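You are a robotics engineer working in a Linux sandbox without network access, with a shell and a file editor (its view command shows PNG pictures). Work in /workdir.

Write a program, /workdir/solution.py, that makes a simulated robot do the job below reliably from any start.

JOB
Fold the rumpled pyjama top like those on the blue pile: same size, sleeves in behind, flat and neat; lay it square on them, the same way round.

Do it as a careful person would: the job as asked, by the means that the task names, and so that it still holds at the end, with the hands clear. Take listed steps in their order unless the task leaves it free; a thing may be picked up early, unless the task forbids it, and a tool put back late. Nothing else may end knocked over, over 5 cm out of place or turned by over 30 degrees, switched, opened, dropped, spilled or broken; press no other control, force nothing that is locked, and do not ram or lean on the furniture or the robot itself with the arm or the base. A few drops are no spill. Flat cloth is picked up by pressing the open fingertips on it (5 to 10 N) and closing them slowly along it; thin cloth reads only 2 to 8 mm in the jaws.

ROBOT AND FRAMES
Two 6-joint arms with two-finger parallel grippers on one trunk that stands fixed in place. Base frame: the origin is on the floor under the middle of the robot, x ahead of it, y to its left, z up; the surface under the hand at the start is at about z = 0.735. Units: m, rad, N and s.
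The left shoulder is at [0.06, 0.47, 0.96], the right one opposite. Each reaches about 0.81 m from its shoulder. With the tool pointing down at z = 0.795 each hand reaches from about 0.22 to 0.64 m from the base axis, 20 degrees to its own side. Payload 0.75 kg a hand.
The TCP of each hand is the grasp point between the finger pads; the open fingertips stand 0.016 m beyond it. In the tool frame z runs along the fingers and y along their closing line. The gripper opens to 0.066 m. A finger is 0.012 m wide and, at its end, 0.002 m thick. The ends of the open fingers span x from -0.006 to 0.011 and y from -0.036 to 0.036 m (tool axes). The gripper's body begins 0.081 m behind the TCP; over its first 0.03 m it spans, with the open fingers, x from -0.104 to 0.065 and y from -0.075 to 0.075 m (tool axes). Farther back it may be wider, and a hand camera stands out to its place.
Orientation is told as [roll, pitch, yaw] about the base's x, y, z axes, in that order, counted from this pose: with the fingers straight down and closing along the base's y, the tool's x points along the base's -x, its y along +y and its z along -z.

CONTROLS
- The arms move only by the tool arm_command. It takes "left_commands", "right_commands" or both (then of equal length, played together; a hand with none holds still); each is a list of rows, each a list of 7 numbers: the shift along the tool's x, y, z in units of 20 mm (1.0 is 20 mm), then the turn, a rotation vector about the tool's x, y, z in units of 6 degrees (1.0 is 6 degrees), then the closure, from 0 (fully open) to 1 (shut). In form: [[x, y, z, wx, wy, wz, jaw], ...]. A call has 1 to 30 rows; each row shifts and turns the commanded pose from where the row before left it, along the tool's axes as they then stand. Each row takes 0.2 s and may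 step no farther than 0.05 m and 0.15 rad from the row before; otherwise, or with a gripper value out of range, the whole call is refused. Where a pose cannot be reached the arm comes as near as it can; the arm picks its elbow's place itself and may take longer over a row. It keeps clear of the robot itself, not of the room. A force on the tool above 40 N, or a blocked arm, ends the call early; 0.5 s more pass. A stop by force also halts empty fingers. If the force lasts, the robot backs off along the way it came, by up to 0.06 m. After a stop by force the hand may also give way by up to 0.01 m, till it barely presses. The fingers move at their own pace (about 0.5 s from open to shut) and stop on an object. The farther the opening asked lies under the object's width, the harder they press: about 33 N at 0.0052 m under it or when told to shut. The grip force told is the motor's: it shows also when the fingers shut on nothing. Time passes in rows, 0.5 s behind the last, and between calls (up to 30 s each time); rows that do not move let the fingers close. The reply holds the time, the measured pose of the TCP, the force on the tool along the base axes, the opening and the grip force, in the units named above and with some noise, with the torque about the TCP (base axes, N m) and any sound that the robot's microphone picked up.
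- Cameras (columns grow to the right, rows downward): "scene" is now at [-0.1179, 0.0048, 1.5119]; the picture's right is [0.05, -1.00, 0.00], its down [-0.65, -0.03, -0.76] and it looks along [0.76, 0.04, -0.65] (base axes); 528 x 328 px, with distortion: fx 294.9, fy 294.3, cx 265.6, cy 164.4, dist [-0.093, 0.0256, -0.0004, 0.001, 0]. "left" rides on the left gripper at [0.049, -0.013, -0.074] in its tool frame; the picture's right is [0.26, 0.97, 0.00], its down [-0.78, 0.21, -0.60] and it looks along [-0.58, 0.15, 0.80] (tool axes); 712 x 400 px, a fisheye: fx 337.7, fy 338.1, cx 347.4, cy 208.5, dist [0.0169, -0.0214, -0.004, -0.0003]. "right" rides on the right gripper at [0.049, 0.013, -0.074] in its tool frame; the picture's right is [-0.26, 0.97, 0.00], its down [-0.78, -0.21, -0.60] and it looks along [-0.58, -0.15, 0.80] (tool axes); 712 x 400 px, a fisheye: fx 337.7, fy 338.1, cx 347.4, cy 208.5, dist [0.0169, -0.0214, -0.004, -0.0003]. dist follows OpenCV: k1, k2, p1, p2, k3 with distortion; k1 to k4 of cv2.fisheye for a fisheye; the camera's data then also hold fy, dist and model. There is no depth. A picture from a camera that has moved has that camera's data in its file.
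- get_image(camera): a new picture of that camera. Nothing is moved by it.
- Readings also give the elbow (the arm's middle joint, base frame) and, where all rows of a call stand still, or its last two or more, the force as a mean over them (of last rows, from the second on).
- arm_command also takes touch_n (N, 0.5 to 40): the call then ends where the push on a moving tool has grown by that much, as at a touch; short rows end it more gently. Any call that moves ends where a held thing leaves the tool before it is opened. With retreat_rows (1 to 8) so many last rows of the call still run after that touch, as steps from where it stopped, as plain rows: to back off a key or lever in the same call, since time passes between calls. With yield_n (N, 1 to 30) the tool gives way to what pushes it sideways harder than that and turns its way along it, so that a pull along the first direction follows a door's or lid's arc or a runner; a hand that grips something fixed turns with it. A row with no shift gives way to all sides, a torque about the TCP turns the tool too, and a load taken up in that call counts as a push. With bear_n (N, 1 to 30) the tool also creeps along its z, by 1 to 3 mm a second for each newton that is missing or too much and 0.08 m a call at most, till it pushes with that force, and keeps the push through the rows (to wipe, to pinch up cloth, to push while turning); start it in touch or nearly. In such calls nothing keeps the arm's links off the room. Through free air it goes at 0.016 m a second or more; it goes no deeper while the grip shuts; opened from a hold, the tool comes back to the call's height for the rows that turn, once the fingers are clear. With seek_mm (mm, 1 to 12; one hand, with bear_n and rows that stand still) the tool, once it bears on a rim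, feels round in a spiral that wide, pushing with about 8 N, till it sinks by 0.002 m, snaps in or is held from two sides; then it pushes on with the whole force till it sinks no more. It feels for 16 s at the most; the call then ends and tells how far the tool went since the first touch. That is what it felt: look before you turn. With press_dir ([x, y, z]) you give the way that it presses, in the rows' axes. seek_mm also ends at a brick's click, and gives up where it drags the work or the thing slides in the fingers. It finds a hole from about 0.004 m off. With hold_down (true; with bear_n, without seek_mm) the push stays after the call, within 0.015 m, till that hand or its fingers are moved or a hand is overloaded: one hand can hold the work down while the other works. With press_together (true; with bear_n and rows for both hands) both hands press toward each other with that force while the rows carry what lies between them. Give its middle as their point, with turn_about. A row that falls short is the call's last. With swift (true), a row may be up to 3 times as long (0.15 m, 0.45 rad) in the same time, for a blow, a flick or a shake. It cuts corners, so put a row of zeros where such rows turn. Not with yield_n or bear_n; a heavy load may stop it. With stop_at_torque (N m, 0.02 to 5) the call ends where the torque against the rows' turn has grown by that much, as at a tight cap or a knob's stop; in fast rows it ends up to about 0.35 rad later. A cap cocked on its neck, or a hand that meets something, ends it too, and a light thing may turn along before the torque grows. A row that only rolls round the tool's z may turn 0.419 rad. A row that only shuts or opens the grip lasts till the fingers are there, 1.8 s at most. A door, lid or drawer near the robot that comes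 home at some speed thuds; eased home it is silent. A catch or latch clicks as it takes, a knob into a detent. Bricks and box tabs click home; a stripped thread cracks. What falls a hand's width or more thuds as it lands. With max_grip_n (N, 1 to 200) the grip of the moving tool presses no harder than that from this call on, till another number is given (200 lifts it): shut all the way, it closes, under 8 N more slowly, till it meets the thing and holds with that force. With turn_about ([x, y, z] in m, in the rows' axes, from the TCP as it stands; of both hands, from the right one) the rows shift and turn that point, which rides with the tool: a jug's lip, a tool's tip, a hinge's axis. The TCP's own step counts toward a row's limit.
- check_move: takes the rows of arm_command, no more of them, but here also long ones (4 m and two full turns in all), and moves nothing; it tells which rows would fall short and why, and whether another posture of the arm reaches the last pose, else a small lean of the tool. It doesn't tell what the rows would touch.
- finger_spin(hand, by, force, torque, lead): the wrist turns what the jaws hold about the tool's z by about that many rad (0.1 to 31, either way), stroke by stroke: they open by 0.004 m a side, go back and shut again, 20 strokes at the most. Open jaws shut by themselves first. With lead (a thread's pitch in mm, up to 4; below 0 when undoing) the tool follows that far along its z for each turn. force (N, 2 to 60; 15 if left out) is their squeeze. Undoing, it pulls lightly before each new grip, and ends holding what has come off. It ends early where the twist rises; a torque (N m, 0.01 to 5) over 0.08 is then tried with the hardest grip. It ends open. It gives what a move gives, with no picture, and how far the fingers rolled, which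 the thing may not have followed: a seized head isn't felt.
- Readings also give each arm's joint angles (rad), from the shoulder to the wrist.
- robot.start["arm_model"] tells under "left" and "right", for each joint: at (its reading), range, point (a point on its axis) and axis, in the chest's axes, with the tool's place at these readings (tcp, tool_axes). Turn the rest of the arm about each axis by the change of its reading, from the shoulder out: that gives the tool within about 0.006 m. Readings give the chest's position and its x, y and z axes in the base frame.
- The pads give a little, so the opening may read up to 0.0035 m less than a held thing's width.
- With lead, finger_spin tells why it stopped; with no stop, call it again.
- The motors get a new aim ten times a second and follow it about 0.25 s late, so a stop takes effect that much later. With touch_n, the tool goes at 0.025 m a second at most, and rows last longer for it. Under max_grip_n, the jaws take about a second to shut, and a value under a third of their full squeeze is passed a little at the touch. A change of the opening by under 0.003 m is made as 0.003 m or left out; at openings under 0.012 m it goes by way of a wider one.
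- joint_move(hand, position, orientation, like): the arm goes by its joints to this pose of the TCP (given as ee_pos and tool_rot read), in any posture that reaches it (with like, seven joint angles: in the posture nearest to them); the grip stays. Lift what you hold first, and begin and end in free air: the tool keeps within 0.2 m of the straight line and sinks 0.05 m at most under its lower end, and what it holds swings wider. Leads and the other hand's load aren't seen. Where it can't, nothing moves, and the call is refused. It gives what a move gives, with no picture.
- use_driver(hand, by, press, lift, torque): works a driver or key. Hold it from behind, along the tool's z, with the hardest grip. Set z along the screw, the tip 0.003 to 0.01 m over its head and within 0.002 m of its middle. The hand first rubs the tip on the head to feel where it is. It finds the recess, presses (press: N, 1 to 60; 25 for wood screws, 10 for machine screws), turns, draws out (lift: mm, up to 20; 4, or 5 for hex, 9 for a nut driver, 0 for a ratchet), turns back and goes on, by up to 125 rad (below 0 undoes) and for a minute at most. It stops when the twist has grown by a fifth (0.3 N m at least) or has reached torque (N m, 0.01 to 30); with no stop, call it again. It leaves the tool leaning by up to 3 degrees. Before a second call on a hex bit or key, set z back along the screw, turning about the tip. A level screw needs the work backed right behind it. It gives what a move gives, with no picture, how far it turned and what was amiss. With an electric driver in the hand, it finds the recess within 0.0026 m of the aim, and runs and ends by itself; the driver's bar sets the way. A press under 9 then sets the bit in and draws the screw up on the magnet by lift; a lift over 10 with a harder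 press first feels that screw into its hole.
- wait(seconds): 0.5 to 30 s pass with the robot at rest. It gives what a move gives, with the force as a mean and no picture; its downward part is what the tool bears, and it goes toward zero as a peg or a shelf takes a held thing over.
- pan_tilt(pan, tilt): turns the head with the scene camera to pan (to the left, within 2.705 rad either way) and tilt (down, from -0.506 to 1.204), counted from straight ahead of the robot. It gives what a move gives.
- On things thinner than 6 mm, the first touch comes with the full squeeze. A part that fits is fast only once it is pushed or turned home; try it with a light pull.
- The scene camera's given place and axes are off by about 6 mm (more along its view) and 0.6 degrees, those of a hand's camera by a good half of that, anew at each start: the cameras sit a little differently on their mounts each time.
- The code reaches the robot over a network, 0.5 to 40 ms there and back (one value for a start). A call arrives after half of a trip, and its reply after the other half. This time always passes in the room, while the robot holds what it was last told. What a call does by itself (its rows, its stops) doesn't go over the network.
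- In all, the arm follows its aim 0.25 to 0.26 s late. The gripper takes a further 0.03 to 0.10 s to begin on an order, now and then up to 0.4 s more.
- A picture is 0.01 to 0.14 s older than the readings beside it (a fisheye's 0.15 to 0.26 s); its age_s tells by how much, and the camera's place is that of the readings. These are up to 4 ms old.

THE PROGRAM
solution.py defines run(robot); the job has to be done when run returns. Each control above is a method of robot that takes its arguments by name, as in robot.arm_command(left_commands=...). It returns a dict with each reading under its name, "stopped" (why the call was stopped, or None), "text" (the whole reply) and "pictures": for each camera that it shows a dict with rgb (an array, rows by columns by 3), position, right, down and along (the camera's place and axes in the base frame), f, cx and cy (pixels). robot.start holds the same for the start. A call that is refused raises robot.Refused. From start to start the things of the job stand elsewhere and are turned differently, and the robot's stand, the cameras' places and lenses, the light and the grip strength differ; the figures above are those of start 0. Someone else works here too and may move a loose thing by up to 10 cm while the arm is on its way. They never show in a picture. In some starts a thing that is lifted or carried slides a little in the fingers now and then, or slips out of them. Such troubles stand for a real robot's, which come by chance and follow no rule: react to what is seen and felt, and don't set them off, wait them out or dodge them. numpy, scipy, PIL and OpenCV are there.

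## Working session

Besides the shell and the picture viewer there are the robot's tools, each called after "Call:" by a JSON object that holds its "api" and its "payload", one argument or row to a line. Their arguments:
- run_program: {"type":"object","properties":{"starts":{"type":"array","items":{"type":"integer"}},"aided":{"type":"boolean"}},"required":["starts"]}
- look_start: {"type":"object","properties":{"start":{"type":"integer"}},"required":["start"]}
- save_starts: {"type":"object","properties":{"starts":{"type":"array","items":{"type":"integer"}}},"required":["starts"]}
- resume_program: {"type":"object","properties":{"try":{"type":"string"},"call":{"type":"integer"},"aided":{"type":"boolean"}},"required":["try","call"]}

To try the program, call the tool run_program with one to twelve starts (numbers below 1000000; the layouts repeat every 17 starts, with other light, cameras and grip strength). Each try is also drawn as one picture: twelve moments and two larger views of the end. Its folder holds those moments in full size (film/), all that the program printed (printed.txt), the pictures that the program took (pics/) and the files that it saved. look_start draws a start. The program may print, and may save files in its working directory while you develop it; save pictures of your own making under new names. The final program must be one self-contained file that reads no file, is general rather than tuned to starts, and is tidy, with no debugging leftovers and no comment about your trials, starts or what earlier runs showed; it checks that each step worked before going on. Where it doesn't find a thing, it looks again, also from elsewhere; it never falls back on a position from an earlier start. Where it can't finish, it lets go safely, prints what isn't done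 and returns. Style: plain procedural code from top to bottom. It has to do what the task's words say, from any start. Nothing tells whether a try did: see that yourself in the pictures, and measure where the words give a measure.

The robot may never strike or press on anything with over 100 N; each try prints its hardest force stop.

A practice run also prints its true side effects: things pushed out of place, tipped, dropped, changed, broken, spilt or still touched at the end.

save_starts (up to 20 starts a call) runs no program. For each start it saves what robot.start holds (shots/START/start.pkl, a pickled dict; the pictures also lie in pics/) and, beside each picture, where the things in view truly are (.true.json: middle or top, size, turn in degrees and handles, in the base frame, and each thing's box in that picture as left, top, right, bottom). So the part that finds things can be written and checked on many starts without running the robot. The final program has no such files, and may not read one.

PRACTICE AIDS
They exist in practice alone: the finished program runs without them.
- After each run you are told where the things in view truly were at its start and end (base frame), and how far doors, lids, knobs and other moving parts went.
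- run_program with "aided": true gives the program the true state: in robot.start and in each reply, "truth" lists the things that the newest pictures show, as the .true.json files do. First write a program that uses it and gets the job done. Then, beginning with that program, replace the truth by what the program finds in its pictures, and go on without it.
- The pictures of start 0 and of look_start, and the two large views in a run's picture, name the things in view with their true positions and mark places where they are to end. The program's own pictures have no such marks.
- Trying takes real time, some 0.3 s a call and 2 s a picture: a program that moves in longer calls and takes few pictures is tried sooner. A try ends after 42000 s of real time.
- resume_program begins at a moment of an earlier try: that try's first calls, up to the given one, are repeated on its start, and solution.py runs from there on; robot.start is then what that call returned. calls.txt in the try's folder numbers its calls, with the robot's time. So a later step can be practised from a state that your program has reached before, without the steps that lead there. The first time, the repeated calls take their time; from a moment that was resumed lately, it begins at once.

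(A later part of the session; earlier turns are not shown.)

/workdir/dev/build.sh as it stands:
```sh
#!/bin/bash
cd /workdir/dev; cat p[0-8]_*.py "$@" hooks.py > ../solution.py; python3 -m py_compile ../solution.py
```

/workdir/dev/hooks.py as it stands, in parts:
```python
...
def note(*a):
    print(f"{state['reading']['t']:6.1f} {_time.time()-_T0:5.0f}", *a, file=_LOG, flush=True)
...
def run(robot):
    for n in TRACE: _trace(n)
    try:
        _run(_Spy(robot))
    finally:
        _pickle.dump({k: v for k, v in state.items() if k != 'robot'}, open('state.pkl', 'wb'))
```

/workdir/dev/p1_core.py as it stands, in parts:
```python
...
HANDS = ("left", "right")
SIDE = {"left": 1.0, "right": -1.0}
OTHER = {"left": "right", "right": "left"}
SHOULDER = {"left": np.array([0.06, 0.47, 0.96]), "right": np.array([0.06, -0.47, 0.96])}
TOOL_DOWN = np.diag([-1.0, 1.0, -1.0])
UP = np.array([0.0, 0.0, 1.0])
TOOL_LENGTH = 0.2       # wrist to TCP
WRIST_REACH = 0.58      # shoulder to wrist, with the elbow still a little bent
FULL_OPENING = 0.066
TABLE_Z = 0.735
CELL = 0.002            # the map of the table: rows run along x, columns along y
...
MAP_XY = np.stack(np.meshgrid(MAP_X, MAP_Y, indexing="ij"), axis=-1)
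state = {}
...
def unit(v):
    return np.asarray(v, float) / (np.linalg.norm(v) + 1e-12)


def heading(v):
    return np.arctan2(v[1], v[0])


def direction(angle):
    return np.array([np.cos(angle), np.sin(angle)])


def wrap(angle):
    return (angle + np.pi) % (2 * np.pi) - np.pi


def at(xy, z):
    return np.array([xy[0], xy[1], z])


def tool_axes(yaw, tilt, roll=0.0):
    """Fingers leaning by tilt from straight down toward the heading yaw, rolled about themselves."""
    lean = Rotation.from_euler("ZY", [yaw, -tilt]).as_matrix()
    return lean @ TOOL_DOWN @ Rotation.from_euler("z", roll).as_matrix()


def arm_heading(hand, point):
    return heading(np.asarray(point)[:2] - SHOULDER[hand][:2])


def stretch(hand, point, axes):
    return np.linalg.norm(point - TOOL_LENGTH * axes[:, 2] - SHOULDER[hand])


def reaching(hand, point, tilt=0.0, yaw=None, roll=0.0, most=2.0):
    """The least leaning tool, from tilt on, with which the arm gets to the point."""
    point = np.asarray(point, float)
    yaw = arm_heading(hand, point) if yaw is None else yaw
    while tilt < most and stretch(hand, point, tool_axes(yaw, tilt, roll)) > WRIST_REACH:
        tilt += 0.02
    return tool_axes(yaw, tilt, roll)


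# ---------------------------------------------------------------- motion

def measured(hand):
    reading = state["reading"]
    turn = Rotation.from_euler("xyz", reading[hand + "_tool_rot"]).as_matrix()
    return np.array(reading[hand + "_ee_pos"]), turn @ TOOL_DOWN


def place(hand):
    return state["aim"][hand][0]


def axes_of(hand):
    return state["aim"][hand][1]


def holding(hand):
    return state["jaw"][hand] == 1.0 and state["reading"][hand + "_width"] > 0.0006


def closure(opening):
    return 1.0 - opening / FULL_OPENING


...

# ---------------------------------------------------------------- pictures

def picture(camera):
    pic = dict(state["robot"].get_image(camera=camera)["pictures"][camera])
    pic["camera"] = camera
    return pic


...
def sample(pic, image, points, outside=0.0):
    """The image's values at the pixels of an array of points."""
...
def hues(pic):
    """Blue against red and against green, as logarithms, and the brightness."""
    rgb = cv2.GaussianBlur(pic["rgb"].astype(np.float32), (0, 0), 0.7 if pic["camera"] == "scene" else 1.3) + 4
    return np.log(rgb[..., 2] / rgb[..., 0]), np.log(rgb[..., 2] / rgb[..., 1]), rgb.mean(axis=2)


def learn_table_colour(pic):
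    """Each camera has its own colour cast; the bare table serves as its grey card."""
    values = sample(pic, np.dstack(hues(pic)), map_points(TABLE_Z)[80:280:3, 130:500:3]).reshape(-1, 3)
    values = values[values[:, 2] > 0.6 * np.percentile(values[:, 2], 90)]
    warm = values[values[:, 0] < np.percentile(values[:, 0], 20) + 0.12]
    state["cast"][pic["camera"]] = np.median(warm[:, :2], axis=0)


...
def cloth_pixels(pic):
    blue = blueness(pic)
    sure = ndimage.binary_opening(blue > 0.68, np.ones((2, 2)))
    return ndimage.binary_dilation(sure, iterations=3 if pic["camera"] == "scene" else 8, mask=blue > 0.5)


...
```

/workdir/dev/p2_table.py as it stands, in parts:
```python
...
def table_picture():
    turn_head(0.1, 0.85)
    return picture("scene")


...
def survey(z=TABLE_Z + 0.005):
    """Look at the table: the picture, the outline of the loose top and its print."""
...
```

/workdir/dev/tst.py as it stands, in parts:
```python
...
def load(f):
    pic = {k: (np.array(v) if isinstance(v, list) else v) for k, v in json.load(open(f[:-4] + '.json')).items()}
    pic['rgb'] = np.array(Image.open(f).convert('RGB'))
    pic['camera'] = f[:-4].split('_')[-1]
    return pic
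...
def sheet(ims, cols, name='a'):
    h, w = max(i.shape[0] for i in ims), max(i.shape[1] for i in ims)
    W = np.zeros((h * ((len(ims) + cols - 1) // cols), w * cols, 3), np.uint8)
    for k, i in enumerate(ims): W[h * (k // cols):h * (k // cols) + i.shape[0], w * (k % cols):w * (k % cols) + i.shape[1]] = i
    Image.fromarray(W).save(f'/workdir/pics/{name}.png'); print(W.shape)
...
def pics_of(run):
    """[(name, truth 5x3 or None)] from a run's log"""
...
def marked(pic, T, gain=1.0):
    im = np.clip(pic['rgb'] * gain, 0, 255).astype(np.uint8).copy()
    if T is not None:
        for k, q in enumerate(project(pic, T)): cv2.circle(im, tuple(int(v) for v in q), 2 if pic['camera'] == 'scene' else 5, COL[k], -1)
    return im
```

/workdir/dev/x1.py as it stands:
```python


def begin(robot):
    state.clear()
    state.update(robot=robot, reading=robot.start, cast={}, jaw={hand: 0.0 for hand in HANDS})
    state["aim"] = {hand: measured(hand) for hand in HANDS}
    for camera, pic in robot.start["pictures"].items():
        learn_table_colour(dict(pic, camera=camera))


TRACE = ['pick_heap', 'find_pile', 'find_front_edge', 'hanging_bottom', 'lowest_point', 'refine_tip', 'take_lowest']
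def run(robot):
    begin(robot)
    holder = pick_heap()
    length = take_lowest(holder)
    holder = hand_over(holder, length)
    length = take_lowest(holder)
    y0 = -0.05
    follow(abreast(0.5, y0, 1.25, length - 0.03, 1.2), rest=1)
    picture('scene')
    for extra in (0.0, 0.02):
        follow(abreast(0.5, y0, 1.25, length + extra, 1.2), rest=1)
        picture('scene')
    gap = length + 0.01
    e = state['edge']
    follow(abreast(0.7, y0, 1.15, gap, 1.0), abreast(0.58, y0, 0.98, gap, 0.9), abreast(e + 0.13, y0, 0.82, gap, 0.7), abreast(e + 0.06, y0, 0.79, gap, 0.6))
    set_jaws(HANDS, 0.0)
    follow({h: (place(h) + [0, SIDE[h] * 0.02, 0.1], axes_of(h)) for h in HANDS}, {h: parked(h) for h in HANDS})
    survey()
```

```bash
cd /workdir/dev; mkdir -p old; cp p1_core.py p3_air.py x1.py old/; python3 - <<'E'
s=open('p1_core.py').read()
a=s.index('def tool_axes(yaw')
b=s.index('# ---------------------------------------------------------------- pictures')
new='''def arm_heading(hand, point):
    return heading(np.asarray(point)[:2] - SHOULDER[hand][:2])


def tool_axes(hand, point, angles):
    """The tool's axes from its outward tilt, sideways lean and twist, all counted from the arm's own plane."""
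    tilt, lean, twist = angles
    turn = Rotation.from_euler("z", arm_heading(hand, point)) * Rotation.from_euler("YXZ", [-tilt, lean, twist])
    return turn.as_matrix() @ TOOL_DOWN


def tool_angles(hand, point, axes):
    turn = Rotation.from_euler("z", -arm_heading(hand, point)) * Rotation.from_matrix(axes @ TOOL_DOWN)
    return turn.as_euler("YXZ") * [-1, 1, 1]


def stretch(hand, point, angles):
    """Distance from the shoulder to the wrist."""
    offset = point - SHOULDER[hand]
    along = np.array([np.sin(angles[0]) * np.cos(angles[1]), np.sin(angles[1]), -np.cos(angles[0]) * np.cos(angles[1])])
    return np.linalg.norm([np.hypot(offset[0], offset[1]), 0.0, offset[2]] - TOOL_LENGTH * along)


def within_reach(hand, point, angles):
    """The pose itself or, with the tool pointing more outward, the nearest one that the arm can take."""
    point, angles = np.asarray(point, float), np.array(angles, float)
    if stretch(hand, point, angles) <= WRIST_REACH:
        return point, angles
    outward = unit(point - SHOULDER[hand])
    change = np.array([np.arccos(-outward[2]) - angles[0], -angles[1], 0.0])
    excess = stretch(hand, point, angles + change) - WRIST_REACH
    if excess >= 0:
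        return point - outward * excess, angles + change
    share = optimize.brentq(lambda s: stretch(hand, point, angles + s * change) - WRIST_REACH, 0, 1, xtol=1e-4)
    return point, angles + share * change


def tilted(tilt, twist=0.0):
    return np.array([tilt, 0.0, twist])


# ---------------------------------------------------------------- motion

def measured(hand):
    reading = state["reading"]
    turn = Rotation.from_euler("xyz", reading[hand + "_tool_rot"]).as_matrix()
    return np.array(reading[hand + "_ee_pos"]), turn @ TOOL_DOWN


def aim_as_measured(hand):
    point, axes = measured(hand)
    state["aim"][hand] = (point, tool_angles(hand, point, axes))


def place(hand):
    return state["aim"][hand][0]


def angles_of(hand):
    return state["aim"][hand][1]


def holding(hand):
    return state["jaw"][hand] == 1.0 and state["reading"][hand + "_width"] > 0.0006


def closure(opening):
    return 1.0 - opening / FULL_OPENING


def play(paths, **options):
    """Run one row for each (point, angles, closure) of the hands' paths; True if all were run."""
    count = len(next(iter(paths.values())))
    for first in range(0, count, 30):
        commands = {}
        for hand, path in paths.items():
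            point, axes = place(hand), tool_axes(hand, *state["aim"][hand])
            rows = []
            for next_point, angles, jaw in path[first:first + 30]:
                next_axes = tool_axes(hand, next_point, angles)
                shift = axes.T @ (next_point - point) / 0.02
                turn = Rotation.from_matrix(axes.T @ next_axes).as_rotvec() / np.radians(6)
                rows.append([float(v) for v in (*shift, *turn, jaw)])
                point, axes = next_point, next_axes
            commands[hand + "_commands"] = rows
            state["aim"][hand], state["jaw"][hand] = (point, angles), jaw
        reply = state["reading"] = state["robot"].arm_command(**commands, **options)
        if reply["stopped"] or "out of reach" in reply["text"]:
            for hand in paths:
                aim_as_measured(hand)
            return False
    return True


def follow(*legs, step=0.048, rest=0, **options):
    """Move through waypoints; each leg maps a hand to (point, angles) or (point, angles, closure)."""
    hands = [hand for hand in HANDS if any(hand in leg for leg in legs)]
    last = {hand: np.hstack([*state["aim"][hand], state["jaw"][hand]]) for hand in hands}
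    paths = {hand: [] for hand in hands}
    for leg in legs:
        fine, effort = {}, np.zeros(60)
        for hand in hands:
            goal = last[hand].copy()
            if hand in leg:
                goal[:4 + len(leg[hand])] = np.hstack(leg[hand])
            fine[hand] = np.linspace(last[hand], goal, 61)
            for row in fine[hand][1:]:
                row[:3], row[3:6] = within_reach(hand, row[:3], row[3:6])
            turns = Rotation.from_matrix([tool_axes(hand, row[:3], row[3:6]) for row in fine[hand]])
            effort = np.max([effort, np.linalg.norm(np.diff(fine[hand][:, :3], axis=0), axis=1) / step,
                             (turns[:-1].inv() * turns[1:]).magnitude() / 0.135], axis=0)
            last[hand] = fine[hand][-1]
        effort = np.append(0.0, np.cumsum(effort + 1e-6))
        for mark in np.linspace(0, effort[-1], int(np.ceil(effort[-1])) + 1)[1:]:
            for hand in hands:
                row = np.array([np.interp(mark, effort, column) for column in fine[hand].T])
                paths[hand].append((row[:3], row[3:6], float(np.clip(row[6], 0, 1))))
    return play({hand: path + path[-1:] * rest for hand, path in paths.items()}, **options)


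def set_jaws(hands, *closures, **options):
    """One row for each closure, with the hands standing still."""
    return play({hand: [(*state["aim"][hand], jaw) for jaw in closures] for hand in hands}, **options)


def parked(hand):
    return np.array([0.24, SIDE[hand] * 0.50, 1.03]), tilted(0.3), 0.0


def turn_head(pan, tilt):
    if state.get("head") != (pan, tilt):
        state["reading"] = state["robot"].pan_tilt(pan=pan, tilt=tilt)
        state["head"] = (pan, tilt)


'''
s=s[:a]+new+s[b:]
s=s.replace("WRIST_REACH = 0.58 ","WRIST_REACH = 0.585")
open('p1_core.py','w').write(s)
E
cat > p3_air.py <<'E'


# ---------------------------------------------------------------- shaking out the heap

def hang_pose(hand):
    return np.array([0.42, SIDE[hand] * 0.03, 1.43]), tilted(1.4)


def ready_pose(hand, z):
    return np.array([0.29, SIDE[hand] * 0.2, z]), tilted(1.25), 0.0


def pick_heap():
    """Take a shallow hold in the middle of whatever lies there; the hand that has it, or None."""
    for height in (0.045, 0.025, 0.012):
        follow({hand: parked(hand) for hand in HANDS})
        _, mask, _ = survey(TABLE_Z + height / 2)
        if mask.sum() * CELL ** 2 < 0.008:
            continue
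        depth = ndimage.distance_transform_edt(mask)
        spot = MAP_XY[np.unravel_index(depth.argmax(), depth.shape)]
        hand = "left" if spot[1] > 0 else "right"
        point = at(spot, TABLE_Z + height - 0.008)
        angles = within_reach(hand, point + 0.05 * UP, tilted(0.0))[1]
        follow({hand: (point + 0.13 * UP, angles)}, {hand: (point + 0.03 * UP, angles)}, {hand: (point, angles)})
        set_jaws([hand], 0.35, 0.7, 1.0)
        if holding(hand):
            follow({hand: (point + 0.15 * UP, angles)},
                   {hand: hang_pose(hand), OTHER[hand]: ready_pose(OTHER[hand], 1.18)})
            if holding(hand):
                return hand
        follow({hand: (place(hand) + 0.12 * UP, angles_of(hand), 0.0)})
    return None


def lowest_in_scene(holder):
    """The scene camera's place and its line of sight to the lower end of what hangs from the hand."""
    turn_head(0.0, 0.6)
    pic = picture("scene")
    drop, aside = np.meshgrid(np.arange(0, 0.66, 0.002), np.arange(-0.14, 0.14, 0.002), indexing="ij")
    grid = measured(holder)[0] + np.dstack([np.full(drop.shape, 0.02), aside, -drop])
    labels, _ = ndimage.label(ndimage.binary_closing(sample(pic, cloth_pixels(pic), grid) > 0.5, iterations=4))
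    upper = labels[20:80]
    if not upper.any():
        return None
    cloth = labels == np.bincount(upper[upper > 0]).argmax()
    last = np.flatnonzero(cloth.any(axis=1))[-1]
    return pic["position"], at(grid[last - 3:last + 1][cloth[last - 3:last + 1]].mean(axis=0), grid[last, 0, 2])


def lowest_from_hand(hand, eye, tip, span):
    """Cross the scene camera's line from the eye to the tip with the hand camera's line to the lowest cloth."""
    pic = picture(hand)
    ahead = unit((tip - pic["position"]) * [1, 1, 0])
    rise, aside = np.meshgrid(np.arange(-span, span, 0.001), np.arange(-span, span, 0.001), indexing="ij")
    grid = tip + rise[..., None] * UP + aside[..., None] * np.cross(UP, ahead)
    blue = ndimage.binary_opening(hues(pic)[0] - state["cast"][hand][0] > 0.42, np.ones((5, 5)))
    labels, _ = ndimage.label(sample(pic, blue, grid) > 0.5)
    cloth = np.isin(labels, labels[-1]) & (labels > 0)
    if cloth.sum() < 100:
        return None
    first = np.argmax(cloth.any(axis=1))
    sight = at(grid[first:first + 12][cloth[first:first + 12]].mean(axis=0), grid[first, 0, 2]) - pic["position"]
    share = np.linalg.solve(np.column_stack([sight[:2], (eye - tip)[:2]]), (eye - pic["position"])[:2])[0]
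    return pic["position"] + share * sight


def take_lowest(holder):
    """With the free hand, take the lowest tip of what hangs from the holder; the length between them, or None."""
    hand, angles = OTHER[holder], tilted(1.25)
    for depth in (0.026, 0.034, 0.042):
        line = lowest_in_scene(holder) if holding(holder) else None
        if line is None:
            return None
        eye, tip = line
        for back, rise, span in ((0.15, 0.02, 0.1), (0.055, -0.008, 0.035)):
            point = at(tip[:2] - back * direction(arm_heading(hand, tip)), max(tip[2], 0.84) + rise)
            follow({hand: (point, angles, 0.0)}, rest=1)
            found = lowest_from_hand(hand, eye, tip, span)
            if found is not None:
                tip = found
        grip = tip + (place(hand) - measured(hand)[0]) * [1, 1, 0] + depth * UP
        grip += 0.004 * tool_axes(hand, grip, angles)[:, 2]
        follow({hand: (grip - (depth + 0.016) * UP, angles)}, {hand: (grip, angles)}, step=0.03)
        set_jaws([hand], 1.0)
        if holding(hand):
            return np.linalg.norm(measured(hand)[0] - measured(holder)[0])
        follow({hand: (grip - 0.05 * UP, angles, 0.0)}, {hand: ready_pose(hand, grip[2] - 0.03)}, rest=2)
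    return None


def abreast(x, y, z, gap, tilt):
    """Both hands side by side, gap apart."""
    return {hand: (np.array([x, y + SIDE[hand] * gap / 2, z]), tilted(tilt)) for hand in HANDS}


def hand_over(giver, length):
    """Let go with one hand, so that the cloth swings down clear of the other and then hangs from it."""
    taker = OTHER[giver]
    follow(abreast(0.43, 0.0, 1.3, 0.85 * length, 1.3))
    set_jaws([giver], 0.0)
    follow({giver: ready_pose(giver, 1.3)}, {giver: ready_pose(giver, 1.0), taker: hang_pose(taker)}, rest=2)
    return taker
E
cat > p4_pinch.py <<'E'


# ---------------------------------------------------------------- pinching cloth off the table

FINGERTIP = np.array([0.0025, 0.0, 0.016])      # between the ends of the fingers, in the tool's axes


def pinch_angles(hand, spot, closing, twist=0.0):
    """The most upright tool that reaches the spot with both fingertips level, closing along the given heading."""
    point = at(spot, TABLE_Z + 0.03)
    yaw = arm_heading(hand, point) + twist
    yaw += wrap(2 * (closing - np.pi / 2 - yaw)) / 2
    for tilt in np.sign(np.cos(yaw - arm_heading(hand, point))) * np.arange(0.0, 0.8, 0.02):
        axes = Rotation.from_euler("ZY", [yaw, -tilt]).as_matrix() @ TOOL_DOWN
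        angles = tool_angles(hand, point, axes)
        if stretch(hand, point, angles) < WRIST_REACH - 0.004:
            return angles
    return None


def over(hand, spot, angles, height):
    """Where the TCP is when the fingertips are at this height over the spot."""
    point = at(spot, TABLE_Z + height)
    return point - tool_axes(hand, point, angles) @ FINGERTIP


def pinch(goals, opening=0.05, force=7.0):
    """Press the open fingertips on the spots and close them slowly; goals maps a hand to (spot, angles)."""
    jaw = closure(opening)
    follow({hand: (over(hand, *goal, 0.12), goal[1], jaw) for hand, goal in goals.items()},
           {hand: (over(hand, *goal, 0.045), goal[1]) for hand, goal in goals.items()})
    slip = {hand: place(hand) - measured(hand)[0] for hand in goals}
    follow({hand: (over(hand, *goal, 0.013) + slip[hand], goal[1]) for hand, goal in goals.items()}, step=0.02)
    down = unit(sum(-measured(hand)[1][2] for hand in goals))
    closures = [jaw] * 6 + [closure(width) for width in np.arange(opening - 0.009, 0.012, -0.009)] + [1.0]
    set_jaws(goals, *closures, bear_n=force, press_dir=[float(v) for v in down])
    for hand in goals:
        state["aim"][hand] = (at(place(hand), measured(hand)[0][2] - 0.008), angles_of(hand))
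    return all(holding(hand) for hand in goals)
E
cat > p8_begin.py <<'E'


def begin(robot):
    state.clear()
    state.update(robot=robot, reading=robot.start, cast={}, aim={}, jaw={hand: 0.0 for hand in HANDS})
    for hand in HANDS:
        aim_as_measured(hand)
    for camera, pic in robot.start["pictures"].items():
        learn_table_colour(dict(pic, camera=camera))
E
cat > x2.py <<'E'


TRACE = ['pick_heap', 'find_pile', 'lowest_in_scene', 'lowest_from_hand', 'take_lowest', 'pinch']
def lay(y0, gap, hang):
    e = state['edge']
    follow(abreast(0.66, y0, TABLE_Z + hang + 0.05, gap, 1.1), rest=1)
    follow(abreast(e + 0.1, y0, 0.81, gap, 0.6), abreast(e + 0.05, y0, 0.78, gap, 0.4))
def release():
    set_jaws(HANDS, 0.3)
    follow({h: (place(h) + [-0.02, SIDE[h] * 0.02, 0.1], angles_of(h)) for h in HANDS}, {h: parked(h) for h in HANDS})
def run(robot):
    begin(robot)
    holder = pick_heap()
    length = take_lowest(holder)
    holder = hand_over(holder, length)
    length = take_lowest(holder)
    y0 = -0.06
    follow(abreast(0.5, y0, 1.22, length + 0.015, 1.2), rest=1)
    picture('scene')
    lay(y0, length + 0.015, 0.3)
    release()
    pic, mask, _ = survey()
    C = np.array(state['truth']['own_corners'])[:, :2]
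    pair = (3, 0) if int(state['pile']['centre'][0] * 1000) % 8 < 4 else (2, 1)
    pair = sorted(pair, key=lambda k: -C[k][1])
    goals = {}
    for h, k in zip(HANDS, pair):
        near = mask & (np.linalg.norm(MAP_XY - C[k], axis=-1) < 0.07)
        inward = unit(MAP_XY[near].mean(0) - C[k])
        spot = C[k] + 0.025 * inward
        ang = pinch_angles(h, spot, heading(inward))
        if ang is None: ang = pinch_angles(h, spot, arm_heading(h, spot) + np.pi / 2)
        goals[h] = (spot, ang)
    note('pair', pair, goals)
    pinch(goals)
    follow({h: (place(h) + 0.1 * UP, angles_of(h)) for h in HANDS}, abreast(0.5, y0, 1.22, 0.27, 1.0), rest=1)
    turn_head(0.0, 0.6)
    picture('scene')
    follow(abreast(0.5, y0, 1.22, 0.31, 1.0), rest=1)
    picture('scene')
    lay(y0, 0.31, 0.42)
    table_picture()
    release()
    survey()
E
python3 - <<'E'
s=open('/workdir/dev/hooks.py').read()
s=s.replace("""    finally:
""","""    except Exception:
        import traceback
        note(traceback.format_exc()); print('EXC', traceback.format_exc().splitlines()[-1][:150])
    finally:
""")
s=s.replace("""w{r[h + '_width'] * 1000:.1f}\"""","""w{r[h + '_width'] * 1000:.1f} q4={r[h + '_joint angles'][4]:.1f}\"""")
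open('/workdir/dev/hooks.py','w').write(s)
E
cat > fake.py <<'E'
"""Kinematic stand-in for the robot: checks rows, reach and timing offline."""
import pickle, numpy as np
from scipy.spatial.transform import Rotation
DOWN = np.diag([-1.0, 1.0, -1.0])
class Fake:
    class Refused(Exception): pass
    def __init__(s, start=0):
        s.start = pickle.load(open(f'/workdir/shots/{start}/start.pkl', 'rb'))
        s.r = dict(s.start); s.t = 0
        s.P = {h: (np.array(s.start[h + '_ee_pos']), Rotation.from_euler('xyz', s.start[h + '_tool_rot']).as_matrix() @ DOWN) for h in ('left', 'right')}
        s.trace = []
    def arm_command(s, **k):
        for h in s.P:
            rows = k.get(h + '_commands')
            if not rows: continue
            assert len(rows) <= 30
            p, R = s.P[h]
            for r in rows:
                d, w = np.array(r[:3]) * 0.02, np.array(r[3:6]) * np.radians(6)
                f = 3 if k.get('swift') else 1
                assert np.linalg.norm(d) <= 0.05 * f and np.linalg.norm(w) <= 0.15 * f and 0 <= r[6] <= 1, (d, w, r)
                p = p + R @ d; R = R @ Rotation.from_rotvec(w).as_matrix()
                sh = np.array([0.06, 0.47 if h == 'left' else -0.47, 0.96])
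                assert np.linalg.norm(p - 0.2 * R[:, 2] - sh) < 0.595
                s.trace.append((h, p, R))
            s.P[h] = p, R; n = len(rows)
            s.r[h + '_ee_pos'] = list(p); s.r[h + '_tool_rot'] = list(Rotation.from_matrix(R @ DOWN).as_euler('xyz'))
            s.r[h + '_width'] = max(0.003, 0.066 * (1 - rows[-1][6]))
        s.t += 0.2 * n + 0.5
        s.r.update(t=s.t, stopped=None, text='')
        return dict(s.r)
    def pan_tilt(s, **k): s.t += 1; return dict(s.r)
    def get_image(s, camera): return dict(s.r, pictures=s.start['pictures'])
E
cat > /tmp/t.py <<'E'
exec(open('/workdir/dev/tst.py').read()); exec(open('/workdir/dev/fake.py').read()); exec(open('/workdir/dev/x2.py').read())
import time
r=Fake(0); begin(r); print(state['aim'], r.start.keys())
t=time.time()
h=pick_heap(); print(h, r.t)
follow({OTHER[h]:(np.array([.42,0,1.18]),tilted(1.25),1.0)})
hand_over(h,0.25); print(r.t)
state['edge']=0.25
follow(abreast(0.5,-.06,1.22,.47,1.2)); lay(-.06,.47,.3); release(); print(r.t)
g={'left':(np.array([.55,.1]),pinch_angles('left',np.array([.55,.1]),0.3)),'right':(np.array([.6,-.2]),pinch_angles('right',np.array([.6,-.2]),0.0))}
print(g); pinch(g); print(r.t,[measured(h) for h in HANDS], time.time()-t)
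for x in (.5,.55,.6,.65,.7): print(x,[None if (a:=pinch_angles('left',np.array([x,y]),0.0)) is None else a.round(2) for y in (.15,.1,0,-.1)])
E
python3 /tmp/t.py; ./build.sh x2.py
```

```text
{'left': (array([0.324, 0.145, 1.06 ]), array([-0.015,  0.001,  0.888])), 'right': (array([ 0.264, -0.12 ,  1.08 ]), array([-0.012,  0.001, -1.043]))} dict_keys(['stopped', 'text', 't', 'left_ee_pos', 'left_tool_rot', 'left_contact_force', 'left_wrist_torque', 'left_width', 'left_finger_force', 'left_joint angles', 'left_elbow', 'right_ee_pos', 'right_tool_rot', 'right_contact_force', 'right_wrist_torque', 'right_width', 'right_finger_force', 'right_joint angles', 'right_elbow', 'chest position', 'chest axes', 'head pan, tilt', 'pictures', 'arm_model'])
left 12.200000000000001
18.8
28.9
{'left': (array([0.55, 0.1 ]), array([ 0.18 , -0.128, -0.613])), 'right': (array([ 0.6, -0.2]), array([0.137, 0.268, 1.089]))}
36.2 [(array([0.55 , 0.101, 0.764]), array([[-0.289,  0.955,  0.065],
       [ 0.932,  0.296, -0.208],
       [-0.218,  0.   , -0.976]])), (array([ 0.6  , -0.202,  0.764]), array([[-0.003, -1.   ,  0.001],
       [-0.955,  0.003,  0.296],
       [-0.296,  0.   , -0.955]]))] 0.5483837127685547
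0.5 [array([-0.  ,  0.  , -0.94]), array([-0.  ,  0.  , -0.87]), array([ 0.36, -0.32, -0.69]), None]
0.55 [array([ 0.02, -0.03, -0.99]), array([ 0.18, -0.24, -0.9 ]), None, None]
0.6 [array([ 0.32, -0.49, -0.95]), None, None, None]
0.65 [None, None, None, None]
0.7 [None, None, None, None]
```

Call:
{"api": "run_program", "payload": {
  "starts": [0,2,4,5,6,7],
  "aided": true
}}

```text
start 0: the program ran to its end; ended at 52 s after 41 calls; force stops 0; side effects: pj top is still touched; picture: runs/011_start0/film.png
truly, at the start (base frame, m): rumpled pyjama top middle [0.494, 0.036, 0.757], its own corners (two of the hem, then the upper outer ends) [[0.439, 0.031, 0.738], [0.5, 0.04, 0.737], [0.504, -0.034, 0.736], [0.492, 0.159, 0.737]], the middle of its top edge [0.549, 0.053, 0.737], 22% lying open; folded pyjama top middle [0.391, 0.321, 0.766], turned -93.0 degrees; folded pyjama top middle [0.401, 0.321, 0.745], turned -95.0 degrees; slatted drainer middle [0.32, -0.355, 0.744], turned 0.0 degrees
truly, at the end (base frame, m): rumpled pyjama top middle [0.418, -0.005, 1.234], its own corners (two of the hem, then the upper outer ends) [[0.396, 0.068, 1.159], [0.443, -0.037, 0.997], [0.413, 0.033, 1.045], [0.405, -0.04, 1.402]], the middle of its top edge [0.486, -0.003, 1.292], 10% lying open; folded pyjama top middle [0.391, 0.321, 0.766], turned -93.0 degrees; folded pyjama top middle [0.401, 0.321, 0.745], turned -95.0 degrees
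EXC TypeError: unsupported operand type(s) for +: 'NoneType' and 'float'

start 2: the program ran to its end; ended at 99 s after 71 calls; force stops 2, the hardest at 43 N; side effects: none; picture: runs/011_start2/film.png
truly, at the start (base frame, m): rumpled pyjama top middle [0.485, 0.059, 0.757], its own corners (two of the hem, then the upper outer ends) [[0.438, 0.03, 0.738], [0.488, 0.065, 0.737], [0.525, 0.002, 0.736], [0.427, 0.168, 0.737]], the middle of its top edge [0.526, 0.1, 0.737], 22% lying open; slatted drainer middle [0.32, -0.355, 0.744], turned 0.0 degrees; folded pyjama top middle [0.451, 0.435, 0.766], turned -120.0 degrees; pink soap middle [0.32, -0.47, 0.747], turned 0.0 degrees; folded pyjama top middle [0.459, 0.438, 0.745], turned -123.0 degrees
truly, at the end (base frame, m): rumpled pyjama top middle [0.371, -0.075, 0.751], its own corners (two of the hem, then the upper outer ends) [[0.507, -0.071, 0.744], [0.337, 0.14, 0.748], [0.44, 0.08, 0.736], [0.284, -0.302, 0.736]], the middle of its top edge [0.344, -0.074, 0.77], 32% lying open; pink soap middle [0.32, -0.47, 0.747], turned 0.0 degrees; soap dish middle [0.32, -0.595, 0.75], turned 0.0 degrees; slatted drainer middle [0.32, -0.355, 0.744], turned 0.0 degrees; folded pyjama top middle [0.451, 0.435, 0.766], turned -120.0 degrees; soap lid middle [0.32, -0.72, 0.759], turned 0.0 degrees; folded pyjama top middle [0.459, 0.438, 0.745], turned -123.0 degrees

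start 4: the program ran to its end; ended at 53 s after 41 calls; force stops 0; side effects: pj top is still touched; picture: runs/011_start4/film.png
truly, at the start (base frame, m): rumpled pyjama top middle [0.501, 0.026, 0.757], its own corners (two of the hem, then the upper outer ends) [[0.445, 0.025, 0.738], [0.507, 0.03, 0.737], [0.506, -0.044, 0.736], [0.506, 0.149, 0.737]], the middle of its top edge [0.557, 0.04, 0.737], 22% lying open; slatted drainer middle [0.37, -0.305, 0.744], turned 0.0 degrees; folded pyjama top middle [0.461, 0.381, 0.766], turned -104.0 degrees; folded pyjama top middle [0.471, 0.38, 0.745], turned -107.0 degrees; pink soap middle [0.37, -0.42, 0.747], turned 0.0 degrees
truly, at the end (base frame, m): rumpled pyjama top middle [0.436, -0.017, 1.232], its own corners (two of the hem, then the upper outer ends) [[0.493, -0.011, 1.167], [0.47, -0.029, 0.998], [0.455, 0.049, 1.041], [0.424, -0.053, 1.386]], the middle of its top edge [0.5, -0.002, 1.294], 11% lying open; folded pyjama top middle [0.461, 0.381, 0.766], turned -104.0 degrees; folded pyjama top middle [0.471, 0.38, 0.745], turned -107.0 degrees
EXC TypeError: unsupported operand type(s) for +: 'NoneType' and 'float'

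start 5: the program ran to its end; ended at 86 s after 55 calls; force stops 0; side effects: none; picture: runs/011_start5/film.png
truly, at the start (base frame, m): rumpled pyjama top middle [0.477, 0.055, 0.757], its own corners (two of the hem, then the upper outer ends) [[0.44, 0.014, 0.738], [0.478, 0.062, 0.737], [0.531, 0.012, 0.736], [0.39, 0.143, 0.737]], the middle of its top edge [0.505, 0.106, 0.737], 22% lying open; folded pyjama top middle [0.475, 0.272, 0.766], turned -67.0 degrees; folded pyjama top middle [0.482, 0.28, 0.745], turned -70.0 degrees; slatted drainer middle [0.32, -0.355, 0.744], turned 0.0 degrees
truly, at the end (base frame, m): rumpled pyjama top middle [0.485, -0.114, 0.741], its own corners (two of the hem, then the upper outer ends) [[0.309, 0.073, 0.739], [0.603, 0.135, 0.737], [0.662, -0.164, 0.736], [0.336, -0.27, 0.751]], the middle of its top edge [0.527, -0.256, 0.756], 81% lying open; pink soap middle [0.32, -0.47, 0.747], turned 0.0 degrees; soap dish middle [0.32, -0.595, 0.75], turned 0.0 degrees; slatted drainer middle [0.32, -0.355, 0.744], turned 0.0 degrees; soap lid middle [0.32, -0.72, 0.759], turned 0.0 degrees; folded pyjama top middle [0.475, 0.272, 0.766], turned -67.0 degrees; folded pyjama top middle [0.482, 0.28, 0.745], turned -70.0 degrees

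start 6: the program ran to its end; ended at 54 s after 40 calls; force stops 0; side effects: none; picture: runs/011_start6/film.png
truly, at the start (base frame, m): rumpled pyjama top middle [0.449, 0.0, 0.757], its own corners (two of the hem, then the upper outer ends) [[0.399, -0.024, 0.738], [0.453, 0.006, 0.737], [0.483, -0.062, 0.736], [0.403, 0.114, 0.737]], the middle of its top edge [0.494, 0.036, 0.737], 22% lying open; slatted drainer middle [0.32, -0.355, 0.744], turned 0.0 degrees; pink soap middle [0.32, -0.47, 0.747], turned 0.0 degrees; folded pyjama top middle [0.535, 0.391, 0.766], turned -96.0 degrees; folded pyjama top middle [0.545, 0.388, 0.745], turned -99.0 degrees
truly, at the end (base frame, m): rumpled pyjama top middle [0.404, -0.055, 0.741], its own corners (two of the hem, then the upper outer ends) [[0.455, -0.086, 0.737], [0.303, -0.314, 0.737], [0.613, -0.176, 0.744], [0.301, 0.2, 0.743]], the middle of its top edge [0.531, 0.072, 0.737], 75% lying open; pink soap middle [0.32, -0.47, 0.747], turned 0.0 degrees; soap dish middle [0.32, -0.595, 0.75], turned 0.0 degrees; slatted drainer middle [0.32, -0.355, 0.744], turned 0.0 degrees; soap lid middle [0.32, -0.72, 0.759], turned 0.0 degrees; folded pyjama top middle [0.535, 0.391, 0.766], turned -96.0 degrees; folded pyjama top middle [0.545, 0.388, 0.745], turned -99.0 degrees
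EXC TypeError: cannot unpack non-iterable NoneType object

start 7: the program ran to its end; ended at 57 s after 40 calls; force stops 0; side effects: none; picture: runs/011_start7/film.png
truly, at the start (base frame, m): rumpled pyjama top middle [0.516, 0.121, 0.757], its own corners (two of the hem, then the upper outer ends) [[0.462, 0.107, 0.738], [0.521, 0.126, 0.737], [0.537, 0.054, 0.736], [0.494, 0.242, 0.737]], the middle of its top edge [0.567, 0.147, 0.737], 22% lying open; slatted drainer middle [0.37, -0.305, 0.744], turned 0.0 degrees; pink soap middle [0.37, -0.42, 0.747], turned 0.0 degrees
truly, at the end (base frame, m): rumpled pyjama top middle [0.452, -0.103, 0.744], its own corners (two of the hem, then the upper outer ends) [[0.561, -0.066, 0.745], [0.331, 0.15, 0.743], [0.647, 0.008, 0.736], [0.338, -0.319, 0.751]], the middle of its top edge [0.555, -0.236, 0.739], 62% lying open; soap dish middle [0.37, -0.545, 0.75], turned 0.0 degrees; pink soap middle [0.37, -0.42, 0.747], turned 0.0 degrees; soap lid middle [0.37, -0.67, 0.759], turned 0.0 degrees; slatted drainer middle [0.37, -0.305, 0.744], turned 0.0 degrees; folded pyjama top middle [0.552, 0.409, 0.766], turned -83.0 degrees; folded pyjama top middle [0.564, 0.418, 0.745], turned -86.0 degrees
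EXC TypeError: cannot unpack non-iterable NoneType object
```

```bash
cd /workdir/dev; cat > lg.sh <<'E'
#!/bin/bash
# lg.sh RUN START [from] [to] : compact log
sed -n "${3:-1},${4:-999}p" /workdir/runs/$(printf %03d $1)_start$2/log.txt | sed 's/\[ */[/g; s/ *\]/]/g; s/  */ /g; s/0\././g; s/\. / /g; s/\.\]/]/g' | cut -c1-${W:-200}
E
chmod +x lg.sh; cat > grid.py <<'E'
# grid.py RUN camera first_index [count] [crop] [scale] : one row per start, pictures of that camera (with truth marks)
exec(open('/workdir/dev/tst.py').read())
run, cam, a = int(sys.argv[1]), sys.argv[2], int(sys.argv[3])
n = int(sys.argv[4]) if len(sys.argv) > 4 else 4
crop = list(map(int, sys.argv[5].split(','))) if len(sys.argv) > 5 and sys.argv[5] != '-' else [0, 0, 999, 999]
sc = float(sys.argv[6]) if len(sys.argv) > 6 else 1
ims = []
for r in sorted(glob.glob(f'/workdir/runs/{run:03d}_*')):
    if len(sys.argv) > 7 and r.split('start')[-1] not in sys.argv[7].split(','): continue
    L = [(k, T) for k, T in pics_of(r) if (cam in k if cam != 'hand' else 'scene' not in k)][a:][:n]
    for k, T in L:
        p = load(f'{r}/pics/{k}.png'); im = marked(p, T, min(2.0, 190 / np.percentile(p['rgb'], 85)))
        if 'scene' not in k: im = im[::-1, ::-1]
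        im = cv2.resize(np.ascontiguousarray(im[crop[1]:crop[3], crop[0]:crop[2]]), None, fx=sc, fy=sc, interpolation=cv2.INTER_CUBIC if sc > 1 else cv2.INTER_AREA)
        cv2.putText(im, r.split('start')[-1] + ' ' + k, (3, 14), 0, 0.45, (255, 0, 0)); ims.append(im)
    ims += [np.zeros((2, 2, 3), np.uint8)] * (n - len(L))
sheet(ims, int(os.environ.get('COLS', n)))
E
python3 grid.py 11 scene 3 6 110,20,440,300 1 2,5,6,7; ./lg.sh 11 5 | tail -32
```

```text
(1120, 1980, 3)
 41.1 769 #28 pic ['033_left'] [[.446, .009, 1.139], [.425, -.063, .977], [.475, .027, 1.015], [.43, -.046, 1.389]] [.5, -.086, 1.246] .12
 41.1 769 < lowest_from_hand (left, [-.114  1.522], [.441 -.062 .965], .100) -> [.434 -.061 .98]
 42.2 793 #29 3 l[.404 -.013 .975] e[1 4 2] F[-7 1 1] w66.0 q4=-.0
 42.2 794 #30 pic ['035_left'] [[.446, .009, 1.139], [.426, -.062, .977], [.475, .027, 1.015], [.43, -.046, 1.389]] [.499, -.086, 1.246] .12
 42.2 794 < lowest_from_hand (left, [-.114  1.522], [.434 -.061 .98], .035) -> [.434 -.061 .979]
 43.8 823 #31 5 l[.435 -.067 .987] e[ 1 -25] F[- 2 -7] w66.0 q4=.0
 44.9 846 #32 1 l[.434 -.067 .988] e[- 1 -25] F[- - -1] w1.3 q4=-.0
 44.9 846 < take_lowest (right) -> .445
 47.2 902 #33 9 l[.501 .167 1.203] e[1 -3 -17] F[-  -7] w1.3 q4=.0 r[.505 -.289 1.213] e[5  -7] F[12 5 4] w2.0 q4=.1
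 47.2 903 #34 pic ['040_scene'] [[.555, -.058, 1.056], [.498, .167, 1.193], [.532, .015, .912], [.494, -.303, 1.179]] [.529, -.224, 1.024] .18
 49.0 930 #35 6 l[.654 .169 1.085] e[-6 -1 -] F[-17 7 -6] w1.3 q4=.0 r[.655 -.287 1.085] e[-5 3 -] F[-15 -4 -4] w2.0 q4=.0
 5.9 966 #36 11 l[.41 .171 .863] e[122 1 83] F[1 -7 -6] w1.3 q4=.1 r[.432 -.288 .884] e[144 2 104] F[12 6 -3] w2.0 q4=.2 !! right hand out of reach, approached as far as the arm can: row 7 (row 7: the
 52.0 983 #37 1 l[.409 .172 .863] e[-1  -1] F[6 -6 -7] w46.4 q4=.0 r[.431 -.287 .884] e[-2 1 -] F[9 5 -4] w46.2 q4=.2
 54.9 1000 #38 12 l[.236 .499 1.025] e[-4 -1 -5] F[2 - -7] w64.5 q4=.1 r[.234 -.501 1.024] e[-6 -1 -6] F[3 1 -8] w66.0 q4=.0
 56.1 1002 #40 pic ['047_scene'] [[.525, -.06, .741], [.422, .151, .739], [.635, .021, .74], [.424, -.325, .75]] [.547, -.226, .737] .52
 56.1 1002 < find_pile (<pic>) -> {score:1.115, centre:[.456 .268], angle:.349}
 56.1 1002 pair [0, 3] {'left': (array([.525, -.06]), array([.729, -.237, -.257])), 'right': (array([.432, -.301]), array([- ,  , -.768]))}
 6.5 1005 #41 17 l[.519 -.052 .806] e[-2 -1 13] F[-14 14 6] w51.5 q4=.6 r[.439 -.301 .81] e[4 1 14] F[4 1 6] w51.0 q4=.0
 61.8 1020 #42 3 l[.521 -.055 .761] e[-3 -5 13] F[-15 13 7] w51.5 q4=.6 r[.437 -.3 .761] e[6 3 11] F[4 - 4] w47.1 q4=.0
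 7.3 1190 #43 11 l[.529 -.068 .755] e[5 -17 6] F[1 -8 8] w1.5 q4=.6 r[.435 -.295 .754] e[5 8 4] F[4 3 13] w4.2 q4=.0
 7.3 1190 < pinch ({left:([.525 -.06], [.729 -.237 -.257]), right:([.432 -.301], [-  -.768])}) -> True
 73.6 1223 #44 14 l[.498 .062 1.188] e[-2 -13 -32] F[-1 - -7] w1.5 q4=-.0 r[.49 -.196 1.209] e[-1 -1 -11] F[-4 -3 -8] w3.7 q4=-.0
 74.8 1232 #46 pic ['055_scene'] [[.502, .057, 1.174], [.493, .12, .865], [.542, -.186, .749], [.505, -.199, 1.184]] [.572, -.226, .992] .15
 75.8 1239 #47 2 l[.498 .082 1.194] e[-2 -13 -26] F[13 -12 8] w1.5 q4=-.0 r[.492 -.213 1.21] e[-8 2 -1] F[12 9 9] w3.7 q4=-.0
 75.8 1239 #48 pic ['057_scene'] [[.502, .077, 1.181], [.502, .13, .869], [.533, -.184, .748], [.507, -.216, 1.184]] [.557, -.252, .989] .12
 77.5 1251 #49 6 l[.651 .086 1.195] e[-9 -9 -1] F[-18 12 -8] w1.5 q4=-.0 r[.645 -.214 1.207] e[-15 1 2] F[-21 -7 -12] w3.7 q4=-.0
 8.7 1274 #50 13 l[.373 .082 .841] e[85 -13 6] F[2 -2 3] w1.5 q4=-.3 r[.385 -.214 .877] e[97 1 97] F[ 3 5] w3.7 q4=-.2 !! right hand out of reach, approached as far as the arm can: row 10 (row 10: the
 81.9 1283 #52 pic ['062_scene'] [[.373, .08, .826], [.603, .135, .737], [.662, -.164, .736], [.389, -.217, .85]] [.526, -.256, .757] .7
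 83.0 1290 #53 1 l[.372 .083 .839] e[-2  -2] F[-2 3 3] w46.4 q4=-.3 r[.386 -.215 .877] e[1 -1 -] F[1 2 4] w46.6 q4=-.2
 86.4 1292 #54 14 l[.236 .496 1.022] e[-4 -4 -8] F[3 - -7] w66.0 q4=-.0 r[.238 -.495 1.022] e[-2 5 -8] F[3 1 -8] w63.8 q4=-.0
 86.4 1293 #55 pic ['065_scene'] [[.309, .073, .739], [.603, .135, .737], [.662, -.164, .736], [.336, -.27, .751]] [.527, -.256, .756] .81
 86.4 1293 < find_pile (<pic>) -> {score:1.116, centre:[.456 .264], angle:.436}
```

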